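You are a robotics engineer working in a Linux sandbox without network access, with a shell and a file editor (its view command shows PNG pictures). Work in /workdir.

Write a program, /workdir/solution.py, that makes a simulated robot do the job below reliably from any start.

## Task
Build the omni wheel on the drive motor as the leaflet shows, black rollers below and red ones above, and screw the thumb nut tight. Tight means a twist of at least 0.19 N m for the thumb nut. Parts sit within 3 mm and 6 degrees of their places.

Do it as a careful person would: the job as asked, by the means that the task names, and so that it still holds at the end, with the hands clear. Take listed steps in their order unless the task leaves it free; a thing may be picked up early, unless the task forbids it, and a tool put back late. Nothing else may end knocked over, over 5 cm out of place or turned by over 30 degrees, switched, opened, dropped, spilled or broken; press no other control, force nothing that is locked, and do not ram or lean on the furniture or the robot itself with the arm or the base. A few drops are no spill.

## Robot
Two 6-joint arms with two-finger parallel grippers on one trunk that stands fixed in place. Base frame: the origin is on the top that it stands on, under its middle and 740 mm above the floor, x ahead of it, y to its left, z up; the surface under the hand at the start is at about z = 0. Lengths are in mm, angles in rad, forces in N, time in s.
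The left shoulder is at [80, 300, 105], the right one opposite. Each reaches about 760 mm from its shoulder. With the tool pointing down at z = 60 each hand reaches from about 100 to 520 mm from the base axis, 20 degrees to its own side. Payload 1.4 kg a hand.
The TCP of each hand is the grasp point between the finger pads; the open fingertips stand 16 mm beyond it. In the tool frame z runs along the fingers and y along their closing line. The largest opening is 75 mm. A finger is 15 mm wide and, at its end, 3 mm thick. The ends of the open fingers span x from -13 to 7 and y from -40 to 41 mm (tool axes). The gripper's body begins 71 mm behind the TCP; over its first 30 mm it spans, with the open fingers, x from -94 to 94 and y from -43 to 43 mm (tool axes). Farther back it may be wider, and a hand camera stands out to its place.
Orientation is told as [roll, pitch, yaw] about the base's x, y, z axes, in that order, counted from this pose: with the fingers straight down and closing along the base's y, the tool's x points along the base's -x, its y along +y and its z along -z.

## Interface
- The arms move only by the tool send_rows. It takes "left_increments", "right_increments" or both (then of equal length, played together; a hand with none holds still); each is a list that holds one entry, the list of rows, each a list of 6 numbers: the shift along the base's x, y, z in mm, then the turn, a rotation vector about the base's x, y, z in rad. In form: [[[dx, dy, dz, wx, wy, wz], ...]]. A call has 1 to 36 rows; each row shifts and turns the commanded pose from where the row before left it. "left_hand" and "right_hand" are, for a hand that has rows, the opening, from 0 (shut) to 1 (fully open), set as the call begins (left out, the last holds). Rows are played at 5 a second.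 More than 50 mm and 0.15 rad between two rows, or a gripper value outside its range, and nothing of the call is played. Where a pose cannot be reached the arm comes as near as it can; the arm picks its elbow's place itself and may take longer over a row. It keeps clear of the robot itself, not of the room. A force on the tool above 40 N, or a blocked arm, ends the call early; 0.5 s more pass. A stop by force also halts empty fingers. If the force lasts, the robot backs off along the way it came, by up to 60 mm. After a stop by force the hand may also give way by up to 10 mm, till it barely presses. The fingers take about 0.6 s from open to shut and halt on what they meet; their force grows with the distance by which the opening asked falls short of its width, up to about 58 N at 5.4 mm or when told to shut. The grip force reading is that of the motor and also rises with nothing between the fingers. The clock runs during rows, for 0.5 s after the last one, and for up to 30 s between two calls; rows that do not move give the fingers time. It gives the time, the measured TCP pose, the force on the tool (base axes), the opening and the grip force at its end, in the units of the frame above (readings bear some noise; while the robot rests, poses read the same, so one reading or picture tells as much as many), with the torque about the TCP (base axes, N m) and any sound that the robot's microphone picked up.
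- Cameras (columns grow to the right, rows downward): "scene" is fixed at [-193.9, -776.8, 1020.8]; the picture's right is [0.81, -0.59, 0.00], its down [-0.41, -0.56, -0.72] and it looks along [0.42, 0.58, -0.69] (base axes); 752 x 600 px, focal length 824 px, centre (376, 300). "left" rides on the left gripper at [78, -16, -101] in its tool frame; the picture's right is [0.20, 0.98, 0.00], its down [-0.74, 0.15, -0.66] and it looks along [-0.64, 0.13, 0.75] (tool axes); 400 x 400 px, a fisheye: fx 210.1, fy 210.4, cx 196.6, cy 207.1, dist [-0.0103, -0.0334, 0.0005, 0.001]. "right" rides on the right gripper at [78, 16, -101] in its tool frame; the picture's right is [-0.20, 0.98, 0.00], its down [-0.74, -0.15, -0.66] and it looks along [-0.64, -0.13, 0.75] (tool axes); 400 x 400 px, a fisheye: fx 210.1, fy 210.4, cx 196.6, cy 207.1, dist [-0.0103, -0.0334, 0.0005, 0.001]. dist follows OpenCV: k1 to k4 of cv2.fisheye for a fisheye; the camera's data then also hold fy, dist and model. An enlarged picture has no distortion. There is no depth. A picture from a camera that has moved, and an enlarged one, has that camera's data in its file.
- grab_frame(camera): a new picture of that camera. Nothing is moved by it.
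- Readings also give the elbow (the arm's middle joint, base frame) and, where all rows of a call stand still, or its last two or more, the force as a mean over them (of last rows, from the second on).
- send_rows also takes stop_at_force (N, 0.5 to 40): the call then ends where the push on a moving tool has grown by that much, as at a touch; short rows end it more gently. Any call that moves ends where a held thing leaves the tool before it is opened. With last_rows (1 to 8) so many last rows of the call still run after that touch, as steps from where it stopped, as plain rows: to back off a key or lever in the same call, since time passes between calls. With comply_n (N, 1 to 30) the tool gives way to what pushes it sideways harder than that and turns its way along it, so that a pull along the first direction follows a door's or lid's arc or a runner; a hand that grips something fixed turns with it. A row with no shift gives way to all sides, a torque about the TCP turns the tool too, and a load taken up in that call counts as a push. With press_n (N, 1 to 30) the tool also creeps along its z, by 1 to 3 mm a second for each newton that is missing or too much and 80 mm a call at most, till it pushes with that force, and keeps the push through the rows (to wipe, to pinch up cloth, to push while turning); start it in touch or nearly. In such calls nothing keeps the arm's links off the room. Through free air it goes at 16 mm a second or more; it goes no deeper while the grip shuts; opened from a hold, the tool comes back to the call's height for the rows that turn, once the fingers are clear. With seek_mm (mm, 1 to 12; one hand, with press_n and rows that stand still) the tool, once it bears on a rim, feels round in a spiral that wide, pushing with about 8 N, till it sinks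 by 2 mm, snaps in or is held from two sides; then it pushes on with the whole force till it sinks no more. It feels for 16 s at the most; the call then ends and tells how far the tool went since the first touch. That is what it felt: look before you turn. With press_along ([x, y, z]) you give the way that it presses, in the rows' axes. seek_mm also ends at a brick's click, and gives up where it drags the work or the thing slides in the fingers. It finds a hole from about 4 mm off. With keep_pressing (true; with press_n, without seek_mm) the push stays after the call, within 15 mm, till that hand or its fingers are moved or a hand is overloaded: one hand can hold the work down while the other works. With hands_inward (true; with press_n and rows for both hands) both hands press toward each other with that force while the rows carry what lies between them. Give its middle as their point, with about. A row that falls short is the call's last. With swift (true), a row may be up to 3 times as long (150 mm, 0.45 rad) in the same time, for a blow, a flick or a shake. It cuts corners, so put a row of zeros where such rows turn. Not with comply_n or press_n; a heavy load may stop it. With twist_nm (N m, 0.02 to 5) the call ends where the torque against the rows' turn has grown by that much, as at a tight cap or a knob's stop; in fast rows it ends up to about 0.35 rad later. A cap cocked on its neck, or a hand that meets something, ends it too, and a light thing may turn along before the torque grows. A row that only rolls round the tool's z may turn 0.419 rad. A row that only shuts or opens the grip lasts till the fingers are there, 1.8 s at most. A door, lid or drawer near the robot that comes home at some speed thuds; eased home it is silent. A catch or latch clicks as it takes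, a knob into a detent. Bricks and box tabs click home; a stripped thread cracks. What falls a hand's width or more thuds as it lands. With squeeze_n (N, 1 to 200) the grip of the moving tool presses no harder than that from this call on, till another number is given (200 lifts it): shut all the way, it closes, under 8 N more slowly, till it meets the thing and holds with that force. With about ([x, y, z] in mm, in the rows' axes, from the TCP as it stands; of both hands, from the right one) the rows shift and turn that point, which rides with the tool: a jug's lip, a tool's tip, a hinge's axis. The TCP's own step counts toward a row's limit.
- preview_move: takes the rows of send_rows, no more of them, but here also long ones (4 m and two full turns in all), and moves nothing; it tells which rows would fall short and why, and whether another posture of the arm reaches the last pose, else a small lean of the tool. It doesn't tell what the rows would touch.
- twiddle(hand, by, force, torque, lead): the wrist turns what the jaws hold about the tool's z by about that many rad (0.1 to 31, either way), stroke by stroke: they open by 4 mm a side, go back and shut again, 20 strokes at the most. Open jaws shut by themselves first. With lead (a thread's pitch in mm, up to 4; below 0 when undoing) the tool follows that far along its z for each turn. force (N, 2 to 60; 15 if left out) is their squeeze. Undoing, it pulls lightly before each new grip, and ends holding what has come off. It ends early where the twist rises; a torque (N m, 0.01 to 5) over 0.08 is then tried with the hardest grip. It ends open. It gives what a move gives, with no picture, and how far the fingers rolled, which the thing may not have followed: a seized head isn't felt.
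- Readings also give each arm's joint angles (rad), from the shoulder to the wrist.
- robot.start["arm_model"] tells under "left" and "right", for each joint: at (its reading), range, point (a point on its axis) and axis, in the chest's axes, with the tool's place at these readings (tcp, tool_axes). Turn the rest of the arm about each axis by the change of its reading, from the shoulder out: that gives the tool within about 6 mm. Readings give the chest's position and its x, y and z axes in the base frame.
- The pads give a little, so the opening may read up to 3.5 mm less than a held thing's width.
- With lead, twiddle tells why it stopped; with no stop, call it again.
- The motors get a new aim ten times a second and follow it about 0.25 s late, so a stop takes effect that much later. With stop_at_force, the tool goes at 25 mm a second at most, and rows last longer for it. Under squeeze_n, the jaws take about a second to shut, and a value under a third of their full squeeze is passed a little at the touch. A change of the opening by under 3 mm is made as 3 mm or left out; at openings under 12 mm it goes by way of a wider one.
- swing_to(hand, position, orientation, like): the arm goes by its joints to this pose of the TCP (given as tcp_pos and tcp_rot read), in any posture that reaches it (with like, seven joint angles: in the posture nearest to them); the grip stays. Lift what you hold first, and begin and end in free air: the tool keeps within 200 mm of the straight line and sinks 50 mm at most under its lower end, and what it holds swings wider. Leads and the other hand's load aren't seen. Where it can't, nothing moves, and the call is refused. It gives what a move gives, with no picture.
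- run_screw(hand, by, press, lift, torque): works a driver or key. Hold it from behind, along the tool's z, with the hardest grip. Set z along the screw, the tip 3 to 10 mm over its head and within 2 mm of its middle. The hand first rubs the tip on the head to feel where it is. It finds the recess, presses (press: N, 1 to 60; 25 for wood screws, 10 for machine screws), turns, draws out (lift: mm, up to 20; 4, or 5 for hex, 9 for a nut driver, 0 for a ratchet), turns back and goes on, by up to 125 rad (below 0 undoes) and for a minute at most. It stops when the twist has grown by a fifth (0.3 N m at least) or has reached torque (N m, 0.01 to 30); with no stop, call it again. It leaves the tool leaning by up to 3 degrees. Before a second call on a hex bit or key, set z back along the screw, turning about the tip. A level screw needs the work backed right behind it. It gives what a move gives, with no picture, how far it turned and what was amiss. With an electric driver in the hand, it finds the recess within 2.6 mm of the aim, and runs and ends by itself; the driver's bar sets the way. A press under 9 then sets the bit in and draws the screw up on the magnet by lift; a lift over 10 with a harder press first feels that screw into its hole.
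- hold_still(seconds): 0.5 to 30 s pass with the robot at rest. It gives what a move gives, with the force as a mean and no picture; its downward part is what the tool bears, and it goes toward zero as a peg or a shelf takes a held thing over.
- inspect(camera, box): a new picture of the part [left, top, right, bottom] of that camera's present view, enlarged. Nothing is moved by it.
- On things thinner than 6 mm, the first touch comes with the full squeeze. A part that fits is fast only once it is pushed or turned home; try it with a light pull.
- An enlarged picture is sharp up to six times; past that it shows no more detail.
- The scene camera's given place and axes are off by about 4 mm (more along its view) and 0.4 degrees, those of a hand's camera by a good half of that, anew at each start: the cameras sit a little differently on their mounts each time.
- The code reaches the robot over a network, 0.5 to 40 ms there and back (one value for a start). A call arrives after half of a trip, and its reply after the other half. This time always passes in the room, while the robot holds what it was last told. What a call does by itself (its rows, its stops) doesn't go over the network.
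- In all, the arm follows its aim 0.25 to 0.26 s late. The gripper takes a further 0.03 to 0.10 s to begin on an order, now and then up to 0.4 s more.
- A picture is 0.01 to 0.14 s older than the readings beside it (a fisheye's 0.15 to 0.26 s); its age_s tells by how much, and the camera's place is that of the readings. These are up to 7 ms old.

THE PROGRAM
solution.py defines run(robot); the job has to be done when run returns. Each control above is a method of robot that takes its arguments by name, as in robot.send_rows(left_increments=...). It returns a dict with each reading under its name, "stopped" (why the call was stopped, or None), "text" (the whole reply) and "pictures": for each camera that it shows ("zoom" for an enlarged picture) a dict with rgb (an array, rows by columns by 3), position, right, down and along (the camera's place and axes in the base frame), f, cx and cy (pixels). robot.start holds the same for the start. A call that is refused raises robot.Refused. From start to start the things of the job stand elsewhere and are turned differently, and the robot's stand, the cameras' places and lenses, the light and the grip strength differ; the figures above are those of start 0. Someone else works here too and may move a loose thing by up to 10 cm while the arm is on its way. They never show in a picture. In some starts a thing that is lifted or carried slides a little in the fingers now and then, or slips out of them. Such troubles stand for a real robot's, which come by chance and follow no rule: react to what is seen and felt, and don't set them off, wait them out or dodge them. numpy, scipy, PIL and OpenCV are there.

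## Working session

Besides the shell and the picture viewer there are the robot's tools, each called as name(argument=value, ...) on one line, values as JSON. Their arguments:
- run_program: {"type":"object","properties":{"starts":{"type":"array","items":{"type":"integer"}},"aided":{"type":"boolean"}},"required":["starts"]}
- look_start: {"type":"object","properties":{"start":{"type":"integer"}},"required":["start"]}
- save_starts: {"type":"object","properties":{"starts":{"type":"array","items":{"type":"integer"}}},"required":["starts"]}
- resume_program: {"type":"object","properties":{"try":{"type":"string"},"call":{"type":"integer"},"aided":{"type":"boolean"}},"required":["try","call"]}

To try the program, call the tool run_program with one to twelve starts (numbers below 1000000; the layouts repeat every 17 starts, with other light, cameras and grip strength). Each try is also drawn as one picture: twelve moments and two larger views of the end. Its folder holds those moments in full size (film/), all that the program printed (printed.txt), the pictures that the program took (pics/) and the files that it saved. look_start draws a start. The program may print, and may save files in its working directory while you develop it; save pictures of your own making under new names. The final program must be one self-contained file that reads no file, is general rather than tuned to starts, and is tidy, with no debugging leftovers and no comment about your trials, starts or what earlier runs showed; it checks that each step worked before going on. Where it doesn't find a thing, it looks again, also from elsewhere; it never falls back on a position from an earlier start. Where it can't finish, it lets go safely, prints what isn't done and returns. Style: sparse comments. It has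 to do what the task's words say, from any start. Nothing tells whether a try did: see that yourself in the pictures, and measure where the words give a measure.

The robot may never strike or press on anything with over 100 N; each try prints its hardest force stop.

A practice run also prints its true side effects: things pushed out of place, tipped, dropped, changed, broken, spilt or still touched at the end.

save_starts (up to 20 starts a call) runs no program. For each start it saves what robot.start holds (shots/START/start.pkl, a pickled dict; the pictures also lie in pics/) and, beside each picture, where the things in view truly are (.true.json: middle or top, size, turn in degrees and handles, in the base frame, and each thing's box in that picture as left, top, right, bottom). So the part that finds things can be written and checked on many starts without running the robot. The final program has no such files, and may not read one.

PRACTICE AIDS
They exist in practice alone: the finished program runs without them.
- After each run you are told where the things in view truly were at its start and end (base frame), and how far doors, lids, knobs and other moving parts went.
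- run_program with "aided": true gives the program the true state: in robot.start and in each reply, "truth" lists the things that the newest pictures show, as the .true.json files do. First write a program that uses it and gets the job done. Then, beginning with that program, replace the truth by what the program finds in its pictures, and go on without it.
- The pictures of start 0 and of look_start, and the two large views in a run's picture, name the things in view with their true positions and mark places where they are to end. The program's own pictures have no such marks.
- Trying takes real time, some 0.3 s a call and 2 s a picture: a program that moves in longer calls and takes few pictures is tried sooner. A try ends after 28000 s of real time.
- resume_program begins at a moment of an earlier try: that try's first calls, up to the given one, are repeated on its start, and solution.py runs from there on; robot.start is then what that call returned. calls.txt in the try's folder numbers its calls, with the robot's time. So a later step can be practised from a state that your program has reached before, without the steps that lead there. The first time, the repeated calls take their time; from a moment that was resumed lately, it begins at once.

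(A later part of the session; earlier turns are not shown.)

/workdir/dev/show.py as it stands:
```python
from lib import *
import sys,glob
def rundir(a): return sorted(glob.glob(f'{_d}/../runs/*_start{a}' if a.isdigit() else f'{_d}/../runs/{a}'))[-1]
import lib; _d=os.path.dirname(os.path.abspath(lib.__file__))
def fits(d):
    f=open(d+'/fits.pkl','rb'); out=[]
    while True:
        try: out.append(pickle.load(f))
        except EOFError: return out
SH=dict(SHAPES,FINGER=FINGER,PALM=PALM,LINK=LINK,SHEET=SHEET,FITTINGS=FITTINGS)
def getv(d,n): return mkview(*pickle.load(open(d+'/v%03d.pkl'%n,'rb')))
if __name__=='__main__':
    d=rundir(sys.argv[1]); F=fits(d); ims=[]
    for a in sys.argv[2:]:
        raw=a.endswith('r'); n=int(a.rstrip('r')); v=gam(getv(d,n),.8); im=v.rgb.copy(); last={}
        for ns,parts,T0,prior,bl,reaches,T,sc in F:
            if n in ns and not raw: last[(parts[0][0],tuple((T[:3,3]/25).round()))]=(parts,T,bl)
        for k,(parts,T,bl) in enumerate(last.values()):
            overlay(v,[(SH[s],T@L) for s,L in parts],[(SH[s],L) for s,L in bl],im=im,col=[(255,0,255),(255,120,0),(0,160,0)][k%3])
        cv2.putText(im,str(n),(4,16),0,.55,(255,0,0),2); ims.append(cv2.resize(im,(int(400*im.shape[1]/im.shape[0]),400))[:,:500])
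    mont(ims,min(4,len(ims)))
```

```bash
cd /workdir/dev; sed -n 129,176p ../runs/027_start104/log.txt | grep "fit\|mv" | cut -c1-150 | head -14; sed -n 929,953p ../runs/027_start103/log.txt | cut -c1-150
```

```text
  mv right 32 0.00 54 [1430.6, 984.9, 580.3, 1150.6, 2108.0, 997.3] [1869.3, 1443.9, -831.3, -334.3, 539.3, 985.6] [2.1, -25.8, 33.1, -16.6, -9.1, -4.
  fit [25] white s 0.72 n 647 d [-0.1  0.   0.1  0.   0.1  0. ]
  fit [25] white s 0.72 n 647 d [-0.  0. -0.  0.  0.  0.]
  fit [26] white s 0.74 n 669 d [-0.3  0.1  0.3  0.3 -0.   0.2]
  mv right 15.00 0.00 None [1399.7, 919.8, 839.9, 990.1, 2096.6, 942.8] [-16.5, -10.0, 95.0, -63.5, -0.7, -25.0] [2.7, 22.5, -2.3, 17.1, 2.9, 0.5] [0.
  fit [27] white s 0.67 n 569 d [-0.8  2.4  0.9  0.1  0.2  0. ]
  fit [27] white s 0.67 n 570 d [ 0.   0.  -0.   0.1 -0.   0.1]
  fit [27] white s 0.67 n 570 d [ 0.  0. -0.  0. -0.  0.]
  fit [27] white s 0.67 n 566 d [ 0. -0. -0. -0. -0. -0.]
  mv right 15.00 0.00 None [1400.8, 930.8, 894.5, 924.8, 2093.8, 945.1] [-1.6, -11.4, 56.8, -82.4, -5.7, 1.9] [-1.4, -1.5, -16.3, 20.9, -6.4, 0.3] [0.
  fit [28] white s 0.67 n 567 d [ 0.5  2.2  0.1  0.5 -0.  -0.1]
  fit [28] white s 0.67 n 568 d [-0.  0.  0.  0.  0.  0.]
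  fit [28] white s 0.67 n 569 d [-0. -0.  0.  0.  0.  0.]
  fit [28] white s 0.67 n 568 d [ 0. -0. -0. -0. -0. -0.]
PLAN red 6.28 right pitch 0.00 [-2.  0. 10.] [-31.8  33.3 116.5]
  mv right 32 0.00 41 [163.3, 316.5, 1664.8, 1422.8, 1337.9, -861.0] [6.2, 355.6, 121.5, -58.8, 10.4, 6.9] [4.8, 7.6, 4.9, -1.4, 15.5, 13.0] [0.0, 3.6
  fit [248] red s 0.82 n 103 d [ 0.   0.1 -0.3  0.2  0.2 -0. ]
  fit [248] red s 0.80 n 104 d [ 0.   0.  -0.1  0.  -0.3  0. ]
spot red 0.80 104 [ -1.2 -16.4  -3.8  -0.1   0.5   0.1]
  fit [249] red s 0.87 n 193 d [-0.6 -0.6  2.7 -1.3  1.9 -0.1]
pick 20 [ -0.1 -15.4 -33.4  -0.9   0.7   0.2]
  mv right 15.00 0.00 None [129.5, 362.5, 1760.6, 1314.8, 1378.6, -884.9] [-19.3, 21.4, 42.9, -53.1, 12.8, -18.4] [-1.6, -6.2, 3.8, 1.4, -6.2, 4.4] [0
  fit [250] red s 0.84 n 184 d [ 0.6  1.2 -0.4 -0.1  0.3  0. ]
pick 0 [  1.9   0.6 -21.5  -0.5   0.1   0.5]
  mv right 15.00 0.00 None [134.6, 393.9, 1803.4, 1242.5, 1380.5, -880.0] [6.6, 37.6, 39.0, -73.7, 8.1, 0.5] [1.5, -34.7, -37.8, 64.9, -1.5, 6.6] [0.0
  fit [251] red s 0.85 n 183 d [ 1.3  1.  -1.7  0.1 -0.2  0.2]
pick 0 [  2.1   0.3 -21.6   0.1   0.3   0.5]
  mv right 15.00 0.00 None [136.8, 399.6, 1801.8, 1237.0, 1378.7, -881.8] [0.7, 40.5, 36.1, -70.4, -0.3, -8.3] [-2.2, -40.2, -36.1, 70.2, 0.4, 7.8] [0
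  fit [252] red s 0.85 n 183 d [ 0.1 -0.3  0.1  0.1  0.  -0.1]
pick 0 [  2.1   0.3 -21.5   0.1   0.3   0.4]
  mv right 15.00 0.00 None [135.1, 399.1, 1802.0, 1236.7, 1378.2, -881.9] [0.5, 39.7, 36.4, -70.4, -0.9, -8.0] [-4.1, -39.7, -36.3, 70.3, 0.8, 8.3] [0
  fit [253] red s 0.85 n 183 d [ 0.  -0.8  0.2  0.   0.  -0.2]
pick 0 [  2.    0.4 -21.3   0.1   0.3   0.5]
  mv right 15.00 0.00 None [132.1, 398.5, 1802.1, 1237.3, 1378.4, -881.9] [1.1, 39.1, 36.4, -69.8, -0.6, -8.3] [-0.1, -38.9, -36.6, 70.0, 0.9, 7.4] [0
  fit [254] red s 0.85 n 183 d [ 0.   0.3 -0.1  0.1  0.   0. ]
pick 0 [  2.    0.5 -21.3   0.2   0.2   0.4]
  mv right 15.00 0.00 None [133.0, 398.5, 1802.2, 1236.8, 1377.9, -881.8] [1.0, 39.0, 36.6, -70.5, -1.4, -7.3] [-2.0, -40.0, -35.4, 69.5, 0.4, 8.0] [0
  fit [255] red s 0.85 n 183 d [-0.  -0.2 -0.1  0.   0.  -0. ]
SETBACK the hand does not get to the red
```

```bash
cd /workdir/dev; python3 show.py 027_start104 25 26 27 28 30r; cp /tmp/m.png /tmp/a.png; python3 show.py 027_start103 248r 249 250 251 247r; cp /tmp/m.png /tmp/b.png
```

```text
(no output)
```

View /tmp/a.png

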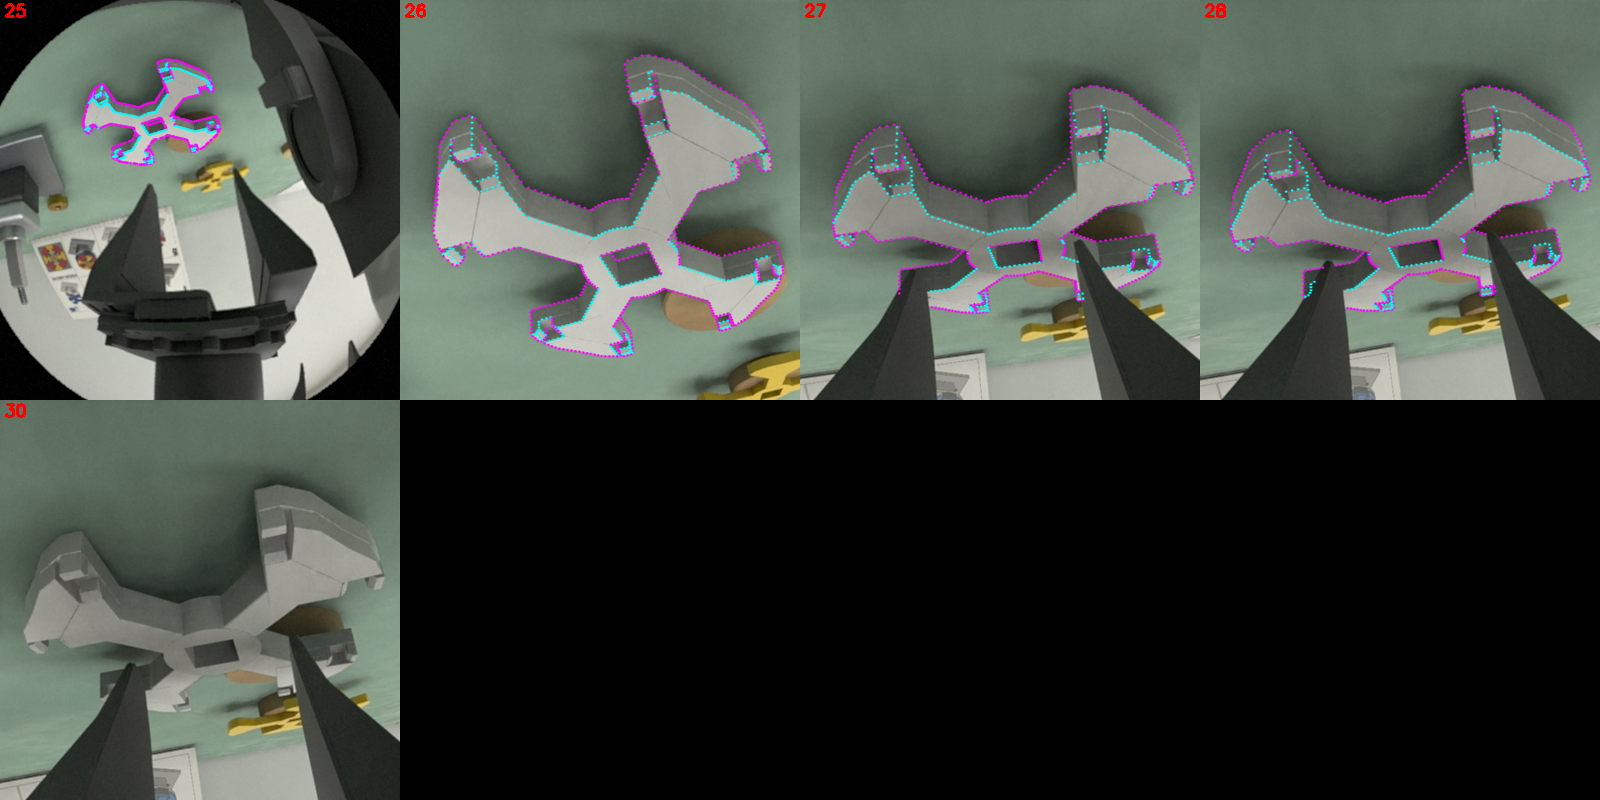

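View /tmp/b.png

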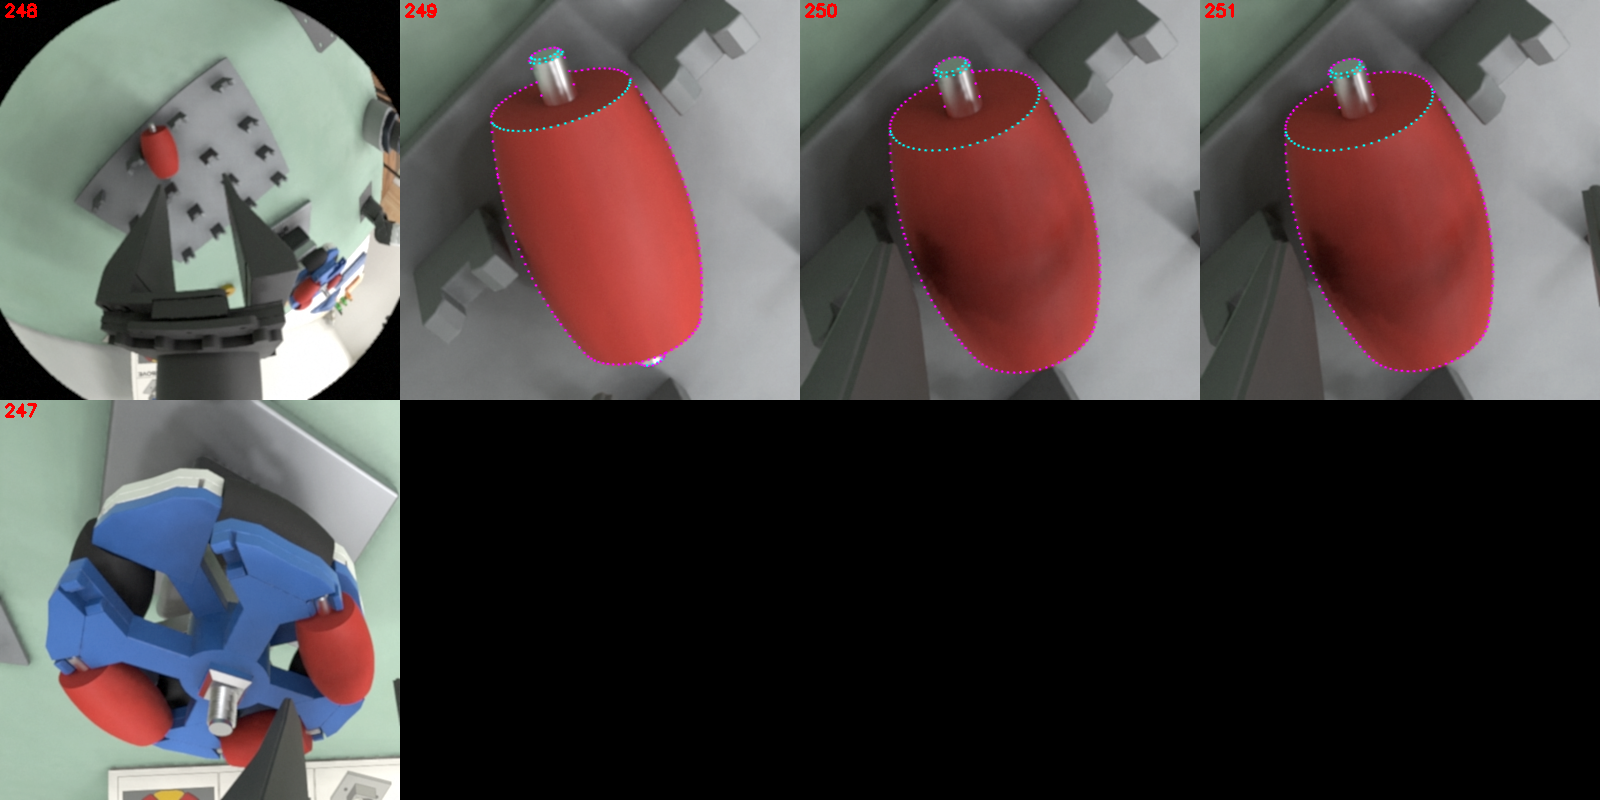

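```bash
cd /workdir; grep -c SHORT runs/027_start104/log.txt; grep SHORT runs/027_start104/log.txt | head -2 | cut -c1-300; for s in 136 142 140 163; do echo "=== $s"; grep -n "INJECT d\|SETBACK\|^PLAN\|^spot \(black\|red\|rack\)\|^search.* \(red\|black\) .*merit 0.[5-9]" runs/027_start$s/log.txt | awk '/INJECT drop (black|red)/{f=1} f' | cut -c1-150 | head -24; done
```

```text
53
SHORT ["right hand out of reach, approached as far as the arm can: row 5 (row 5: the arm would meet the robot's body; short by 4.0 mm and 0.017 rad)"]
SHORT ["right hand out of reach, approached as far as the arm can: row 1 (row 1: the arm would meet the robot's body; short by 13.0 mm and 0.017 rad)"]
=== 136
646:INJECT drop black [21.  5.  0.]
648:SETBACK injected drop
727:search left red rough [ 432.5 -302.5] merit 0.50 192 at [ 403.1 -245.7   44.2] -> [ 397.1 -235.6   21. ] 81.07 8.82
730:search left red rough [ 340. -365.] merit 0.75 192 at [ 319.1 -302.7   44. ] -> [ 315.1 -292.1   21. ] 61.82 1.93
736:search left red rough [ 537.5 -355. ] merit 0.78 160 at [ 499.9 -299.3   41.9] -> [ 494.7 -291.9   21. ] 59.98 2.75
739:search left red rough [ 517.5 -330. ] merit 0.77 162 at [ 499.2 -297.8   42.7] -> [ 493.7 -290.2   21. ] 60.20 2.54
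742:search left red rough [ 435. -405.] merit 0.52 177 at [ 409.4 -349.1   47.1] -> [ 404.3 -339.1   21. ] 60.93 1.21
839:search right black rough [ 492.5 -360. ] merit 0.77 179 at [ 464.7 -356.2   38. ] -> [ 450.5 -353.5   21. ] 64.41 0.95
843:PLAN black 10.11 right pitch 15.00 [-4.5  0.   9.1] [-46.    0.4  88.5]
847:spot black 0.84 96 [ 4.7  1.9 -0.4  1.9 -1.5  0.5]
898:PLAN black 0.02 right pitch 10.00 [-3.7  0.   9.5] [ -0.8 -46.   88.5]
902:spot rack 0.75 605 [-3.6  3.9 -2.8 -0.3 -3.2  1.7]
907:SETBACK the black is out of sight
945:search scene black rough [ 392.5 -302.5] merit 0.77 195 at [ 392.7 -306.9   18.8] -> [ 392.7 -306.9   21. ] 45.48 0.15
977:search left red rough [ 435.  -402.5] merit 0.52 174 at [ 414.2 -356.1   42.8] -> [ 410.  -347.8   21. ] 60.35 2.01
980:search left red rough [ 342.5 -362.5] merit 0.76 190 at [ 320.7 -303.9   42. ] -> [ 317.  -294.3   21. ] 61.75 1.87
983:search left red rough [ 445.  -422.5] merit 0.54 176 at [ 414.1 -355.7   43. ] -> [ 409.9 -347.3   21. ] 60.26 3.23
986:search left red rough [ 537.5 -350. ] merit 0.80 167 at [ 500.2 -296.7   42.2] -> [ 494.9 -289.3   21. ] 59.95 2.44
989:search left red rough [ 520.  -327.5] merit 0.78 158 at [ 500.  -296.    42.6] -> [ 494.5 -288.4   21. ] 59.97 2.91
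1034:PLAN black 11.11 right pitch 0.00 [-2.  0. 10.] [ -0.8 -46.   88.5]
1038:spot black 0.77 97 [-2.1  7.9 -5.9  1.9 -2.5  1.9]
1058:SETBACK the hand does not get to the black
1093:search scene black rough [ 392.5 -305. ] merit 0.78 194 at [ 393.9 -308.5   18.5] -> [ 393.9 -308.5   21. ] 45.46 0.26
1149:search left red rough [ 437.5 -407.5] merit 0.53 175 at [ 414.9 -358.1   44. ] -> [ 410.5 -349.4   21. ] 60.69 2.14
=== 142
481:INJECT drop black [-5.2 13.7  0. ]
483:SETBACK injected drop
666:search right black rough [ 360.  -187.5] merit 0.70 152 at [ 362.3 -184.5   10.3] -> [ 374.2 -181.6   21. ] 108.07 1.57
673:PLAN black 4.20 right pitch 25.00 [-6.   0.   8.2] [ -0.1 -46.   88.5]
677:spot rack 0.89 484 [-6.2 -3.7  0.3 -0.7  2.2 -1.4]
771:PLAN black 10.19 right pitch 35.00 [-7.4  0.   7. ] [46.  -0.5 88.5]
775:spot black 0.83 109 [-11.8   4.7  -4.2   0.8  -0.    0.7]
813:SETBACK the hand does not get to the black
996:search right black rough [ 365. -185.] merit 0.70 151 at [ 364.  -184.6   11.1] -> [ 374.8 -182.1   21. ] 112.05 2.05
1003:SETBACK no black part is in sight and in reach
1186:search right black rough [ 362.5 -185. ] merit 0.71 149 at [ 364.4 -184.8   10.5] -> [ 375.9 -182.1   21. ] 111.97 1.63
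1193:SETBACK no black part is in sight and in reach
1281:search left black rough [ 370. -185.] merit 0.54 166 at [ 374.  -191.4   11.1] -> [ 377.  -196.4   21. ] 117.60 15.32
1376:search right black rough [ 362.5 -187.5] merit 0.69 148 at [ 363.6 -184.5   11. ] -> [ 374.6 -181.9   21. ] 112.10 1.15
1383:SETBACK no black part is in sight and in reach
1471:search left black rough [ 375.  -187.5] merit 0.52 167 at [ 381.8 -197.5    5.6] -> [ 386.4 -205.2   21. ] 119.29 13.40
1566:search right black rough [ 362.5 -187.5] merit 0.71 150 at [ 364.6 -185.1   10.1] -> [ 376.6 -182.3   21. ] 112.02 1.24
1573:SETBACK no black part is in sight and in reach
1759:search right black rough [ 362.5 -187.5] merit 0.69 150 at [ 363.9 -184.7   10.5] -> [ 375.4 -181.9   21. ] 111.89 1.28
1766:PLAN black 16.78 right pitch 30.00 [-11.7   0.    7.7] [46.  -0.5 88.5]
1770:spot black 0.78 104 [-12.7   5.9  -3.9   0.5   0.3   1.1]
1805:SETBACK the hand does not get to the black
1991:search right black rough [ 367.5 -185. ] merit 0.70 151 at [ 368.1 -185.1   10.7] -> [ 379.3 -182.6   21. ] 104.96 1.99
1998:SETBACK no black part is in sight and in reach
=== 140
384:INJECT drop black [-2.9 -3.4 -0. ]
386:SETBACK injected drop
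428:PLAN black 1.99 right pitch 15.00 [-4.5  0.   9.1] [-46.    0.7  88.5]
432:spot rack 0.83 606 [10.6  2.   5.5  2.8 -1.8 -2.2]
493:PLAN blue 1.05 left pitch 20.00 [-3.  -3.  38.7] [ 0.  0. 92.]
509:SETBACK the blue lies elsewhere
512:PLAN blue 1.37 left pitch 15.00 [-2.6 -2.6 38.7] [ 0.  0. 92.]
529:INJECT drop blue [ 0.2 -8.7  0. ]
531:SETBACK injected drop
595:PLAN blue 1.90 left pitch 20.00 [-3.  -3.  38.7] [ 0.  0. 92.]
671:PLAN red 1.94 right pitch 15.00 [-4.5  0.   9.1] [ 31.5 -33.5 116.5]
676:spot rack 0.87 487 [ 5.8  8.5 -0.8  3.  -1.5 -2.4]
696:SETBACK the motor lies elsewhere
744:PLAN red 1.63 right pitch 15.00 [-4.5  0.   9.1] [ 31.3 -33.7 116.5]
748:spot rack 0.88 356 [ 6.1 -3.1  4.6  2.7 -2.1 -0. ]
796:PLAN red 0.10 right pitch 15.00 [-4.5  0.   9.1] [-33.4 -31.6 116.5]
800:spot rack 0.88 488 [-3.9  2.1  2.7  2.9 -1.6  0.3]
858:PLAN red 0.15 right pitch 5.00 [-2.9  0.   9.8] [-31.8  33.2 116.5]
862:spot rack 0.86 398 [-7.3  3.5 -2.9  2.8 -0.8 -0.6]
875:INJECT drop red [-10.8  -4.   -0. ]
877:SETBACK injected drop
912:search scene red rough [525. -15.] merit 0.51 71 at [522.4 -17.6  20.7] -> [522.4 -17.6  21. ] 68.50 0.97
956:search left red rough [ 517.5 -120. ] merit 0.53 95 at [ 529.4 -128.7   10.7] -> [ 533.5 -132.3   21. ] 120.48 7.65
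1229:SETBACK no red part is in sight and in reach
=== 163
543:INJECT drop black [-15.2  -0.6  -0. ]
545:SETBACK injected drop
580:search scene black rough [ 215. -265.] merit 0.84 155 at [ 222.  -271.1   11.5] -> [ 222.  -271.1   21. ] 37.03 0.32
593:PLAN black 4.20 left pitch 20.00 [-5.3  0.   8.7] [-0.3 46.  88.5]
597:spot black 0.88 104 [  0.2 -22.4   0.3  -0.6   1.    0.1]
617:SETBACK the hand does not get to the black
649:search scene black rough [ 217.5 -265. ] merit 0.83 156 at [ 223.4 -272.9   10.5] -> [ 223.4 -272.9   21. ] 37.24 0.48
662:PLAN black 7.33 left pitch 20.00 [-5.3  0.   8.7] [-0.3 46.  88.5]
666:spot black 0.86 108 [  0.8 -20.4   1.    0.3   1.2   0.5]
686:SETBACK the hand does not get to the black
718:search scene black rough [ 220. -270.] merit 0.82 151 at [ 226.1 -276.6   11.4] -> [ 226.1 -276.6   21. ] 37.13 0.41
731:PLAN black 8.51 left pitch 30.00 [-6.7  0.   7.7] [-0.3 46.  88.5]
735:spot black 0.82 113 [ -1.2 -21.5   1.6  -0.6   0.8   0.7]
755:SETBACK the hand does not get to the black
787:search scene black rough [ 217.5 -270. ] merit 0.83 151 at [ 224.8 -276.7   11.3] -> [ 224.8 -276.7   21. ] 37.35 0.55
800:PLAN black 8.93 left pitch 20.00 [-10.3   0.    8.7] [-0.3 46.  88.5]
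804:spot black 0.85 105 [ -0.8 -21.8   1.5  -0.5   0.4   0.8]
824:SETBACK the hand does not get to the black
856:search scene black rough [ 217.5 -270. ] merit 0.82 152 at [ 224.8 -276.7   11.3] -> [ 224.8 -276.7   21. ] 37.40 0.56
869:PLAN black 11.03 right pitch 5.00 [-1.1  0.  10.1] [-0.3 46.  88.5]
873:spot black 0.86 98 [  4.3  -7.7 -12.   -0.4   1.4   2. ]
940:PLAN blue 10.84 left pitch 50.00 [-5.4 -5.4 37.3] [ 0.  0. 92.]
1027:SETBACK the motor is not where it was
1191:SETBACK the motor is not where it was
```

```bash
cd /workdir; grep -n "INJECT d\|SETBACK\|^PLAN\|^search scene rack\|^spot rack" runs/027_start168/log.txt | cut -c1-150 | head -40; sed -n 649,686p runs/027_start103/log.txt | grep "mv\|pick" | cut -c1-220
```

```text
15:search scene rack rough [ 470. -230.] merit 0.84 554 at [ 469.4 -228.2    5.2] -> [ 469.4 -228.2    0. ] 83.28 0.36
63:PLAN white 1.05 left pitch 30.00 [-5.8  0.  23.4] [ 0.  0. 80.]
79:SETBACK the white lies elsewhere
82:PLAN white 2.46 left pitch 35.00 [-6.2  0.  23. ] [ 0.  0. 80.]
145:PLAN black 17.23 left pitch 50.00 [-13.9   0.    4.9] [46.  -1.2 88.5]
159:spot rack 0.83 544 [-17.1 -18.3  27.3  -5.7  -0.2   1.6]
197:SETBACK the black is out of sight
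202:search scene rack rough [ 477.5 -267.5] merit 0.86 554 at [ 475.7 -263.8    5. ] -> [ 475.7 -263.8    0. ] 89.75 0.35
241:PLAN black 11.29 left pitch 30.00 [-6.7  0.   7.7] [46.  -1.2 88.5]
253:spot rack 0.55 483 [-15.8 -19.5  23.1  -2.6   1.3  -0.4]
340:SETBACK the motor is not where it was
345:search scene rack rough [ 477.5 -267.5] merit 0.86 554 at [ 475.8 -264.     5.1] -> [ 475.8 -264.     0. ] 89.75 0.35
438:PLAN black 1.68 right pitch 25.00 [-6.   0.   8.2] [ -1.2 -46.   88.5]
443:spot rack 0.82 570 [-7.9 -1.9 -0.6 -5.  -0.8  2.6]
465:INJECT drop black [ 1.7  0.6 -0. ]
467:SETBACK injected drop
472:search scene rack rough [ 477.5 -267.5] merit 0.86 554 at [ 475.8 -264.1    5. ] -> [ 475.8 -264.1    0. ] 89.73 0.36
511:PLAN black 2.75 right pitch 25.00 [-6.   0.   8.2] [ -1.2 -46.   88.5]
516:spot rack 0.83 572 [-8.2 -2.3 -0.1 -5.  -0.8  2.6]
573:PLAN black 0.35 right pitch 20.00 [-5.3  0.   8.7] [ 0.9 46.  88.5]
577:spot rack 0.85 538 [ 8.   2.7  1.  -3.7 -3.3  0.1]
633:PLAN black 0.21 right pitch 15.00 [-4.5  0.   9.1] [-46.    0.3  88.5]
637:spot rack 0.87 519 [-6.  -8.4 -3.5 -5.4 -1.6 -0.1]
702:PLAN blue 3.93 left pitch 40.00 [-4.7 -4.7 38.5] [ 0.  0. 92.]
718:SETBACK the blue lies elsewhere
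721:PLAN blue 4.37 left pitch 40.00 [-4.7 -4.7 38.5] [ 0.  0. 92.]
781:PLAN red 9.92 right pitch 30.00 [-1.7  0.   7.7] [ 33.  -32.  116.5]
786:spot rack 0.84 407 [-0.7 -0.2  0.2 -5.1 -1.5  0.2]
802:INJECT drop red [-10.8  -2.9  -0. ]
804:SETBACK injected drop
809:search scene rack rough [ 477.5 -267.5] merit 0.86 554 at [ 475.8 -264.2    4.8] -> [ 475.8 -264.2    0. ] 89.94 0.31
846:PLAN red 10.37 right pitch 40.00 [-3.   0.   6.4] [ 33.  -32.  116.5]
850:spot rack 0.82 256 [-7.5  5.6  4.5 -4.3 -1.2  3.2]
912:PLAN red 3.41 right pitch 35.00 [-2.4  0.   7. ] [ 31.9  33.1 116.5]
916:spot rack 0.84 277 [ 8.9 -5.5  3.4 -4.6 -3.2 -1.1]
990:PLAN red 0.42 right pitch 20.00 [-5.3  0.   8.7] [-32.1 -33.  116.5]
994:spot rack 0.85 230 [ 2.6 -2.   0.8 -4.  -3.6  0.5]
1050:PLAN red 1.48 right pitch 10.00 [-3.7  0.   9.5] [-33.5  31.5 116.5]
1116:SETBACK injected loose
1145:PLAN yellow 2.78 left pitch 35.00 [-4.4 -4.4 18. ] [  0.   0. 120.]
  mv left 32 0.00 41 [1193.1, 897.8, 725.3, 1051.5, 1324.9, -449.7] [52.3, 1039.9, -609.9, -442.4, 23.3, 48.4] [3.4, -12.0, 32.1, -21.1, 5.7, 13.3] [0.0, 1.7, 4.9, 3.1, 7.3, 1.3] [13.3, 23.8, 20.7, 21.1, 12.8, 16.2]
pick 20 [ 15.6  -0.7 -34.4   2.6   0.3  -3.3]
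  mv left 15.00 0.00 None [1169.5, 1008.6, 651.6, 1079.0, 1307.0, -521.2] [-13.2, 65.8, -61.9, 29.1, -10.8, -42.4] [-0.4, -5.8, -8.5, -0.4, 0.7, 0.0] [0.0, -3.1, 12.9, -4.9, 8.7, 3.3] [12.3, 26.2, 24.7, 17.1, 11.4, 12.3]
pick 0 [ -3.3  -0.3 -24.8   0.7   0.4  -0.3]
  mv left 15.00 0.00 None [1174.3, 999.0, 746.1, 992.9, 1306.6, -520.1] [2.6, 0.8, 46.3, -40.3, -0.6, 0.5] [2.0, 5.8, -34.5, 28.6, 0.5, -0.7] [0.0, -5.4, 9.5, -5.0, 8.9, 3.3] [12.2, 27.4, 23.0, 17.1, 11.5, 12.3]
pick 0 [ 2.3  0.1 -6.  -0.   0.   0.4]
  mv left 30.00 0.00 None [1176.4, 1015.8, 711.6, 1019.0, 1318.8, -526.0] [0.0, 11.0, 0.0, -2.5, 11.6, -5.1] [1.1, 10.2, 3.1, -6.1, -9.9, 3.2] [0.0, -4.5, 1.5, 3.0, 9.0, 3.2] [11.6, 27.2, 27.0, 21.1, 11.6, 12.3]
pick 0 [ 2.3 -0.9  6.3 -0.9 -0.2  0.5]
  mv left 30.00 0.00 None [1177.4, 1014.6, 714.7, 1006.4, 1318.5, -526.9] [0.0, -11.5, 0.0, -6.5, 9.7, -4.1] [0.6, 9.4, 2.6, 1.4, -9.8, -0.5] [0.0, -0.4, 1.5, 0.5, 6.5, 3.7] [11.6, 25.1, 27.0, 19.9, 14.0, 13.2]
pick 0 [ 1.9 -0.2  6.  -0.6  0.   0.8]
  mv left 30.00 0.00 None [1178.0, 1012.8, 717.2, 1004.6, 1317.8, -531.3] [0.0, -11.1, 0.0, -3.2, 9.1, -3.9] [-0.3, 10.7, 0.3, 0.4, -4.2, -1.8] [0.0, 3.3, 1.5, 1.1, 4.0, 3.6] [11.6, 27.0, 27.0, 20.2, 16.5, 13.1]
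pick 0 [ 0.5 -0.2  5.6 -0.7  0.5  0.9]
  mv left 30.00 0.00 None [1177.7, 1013.2, 717.6, 1003.4, 1316.0, -534.1] [0.0, -10.3, 0.0, -1.5, 2.3, -1.0] [-1.6, 6.3, 5.3, -1.7, -3.0, -1.7] [0.0, 7.6, 1.5, 1.2, 3.0, 3.4] [11.6, 29.1, 27.0, 20.3, 17.5, 12.5]
  mv left 10 0.00 None [1176.2, 984.3, 619.9, 1099.3, 1312.4, -533.3] [-0.5, -57.4, 28.7, -11.4, -1.6, 0.2] [-0.4, -6.1, 25.3, -29.1, -1.4, -0.1] [0.0, 10.1, 1.5, 0.7, 2.2, 3.2] [11.6, 30.4, 27.0, 20.1, 18.3, 12.4]
```

```bash
cd /workdir/dev; wc -l src/*; cat build.py; cat exp/f1.py
```

```text
   85 src/a_base.py
  202 src/b_shapes.py
  329 src/c_fit.py
   62 src/d_kin.py
  233 src/e_robot.py
  151 src/f_plan.py
  179 src/g_survey.py
  463 src/h_work.py
   41 src/z_main.py
 1745 total
"""build.py            final program (debug lines stripped)
build.py dbg [extra]  with exp/dbg.py logging (and extra files at the end)"""
import glob,sys,os,re
d=os.path.dirname(os.path.abspath(__file__))
src=''.join(open(f).read() for f in sorted(glob.glob(d+'/src/[a-z]_*.py')))
if len(sys.argv)==1: src=re.sub(r'(?m)^ *log\(.*\n','',src)
else: src+=''.join(open(f).read() for f in [d+'/exp/dbg.py']+sys.argv[2:])
open(d+'/../solution.py','w').write(src.rstrip()+'\n')


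# fault injection: drops after the lift, and a false "does not sit" followed by a setback
_F={}
_take0=Work.take
def _take(self,plan):
    if not _F:
        r=np.random.default_rng(int(self.scene.lens.rgb.sum())%100000)
        _F.update(n=0,drop={int(r.choice([1,2,3,4])),int(r.choice([0,5,10,11])),int(r.choice([6,7,8,9]))},loose={int(r.choice([0,5,10,11])),int(r.choice([1,4,6,9]))},r=r)
        log('INJECT',_F['drop'],_F['loose'])
    _take0(self,plan)
    k=len(self.wheel)-1
    if k in _F['drop']:
        _F['drop'].remove(k); arm=self.arm
        d=_F['r'].normal(0,8,3)*[1,1,0]; log('INJECT drop',plan.thing.name,d)
        arm.glide(shifted(arm.T,d)); arm.grip(60,4); arm.gap=0; arm.load=None
        raise Setback('injected drop')
Work.take=_take
_sits0=Work.sits
def _sits(self,loose):
    k=len(self.wheel)-1
    if k in _F['loose']:
        _F['loose'].remove(k); self.loose=loose; log('INJECT loose',loose.part.name)
        raise Setback('injected loose')
    return _sits0(self,loose)
Work.sits=_sits
```

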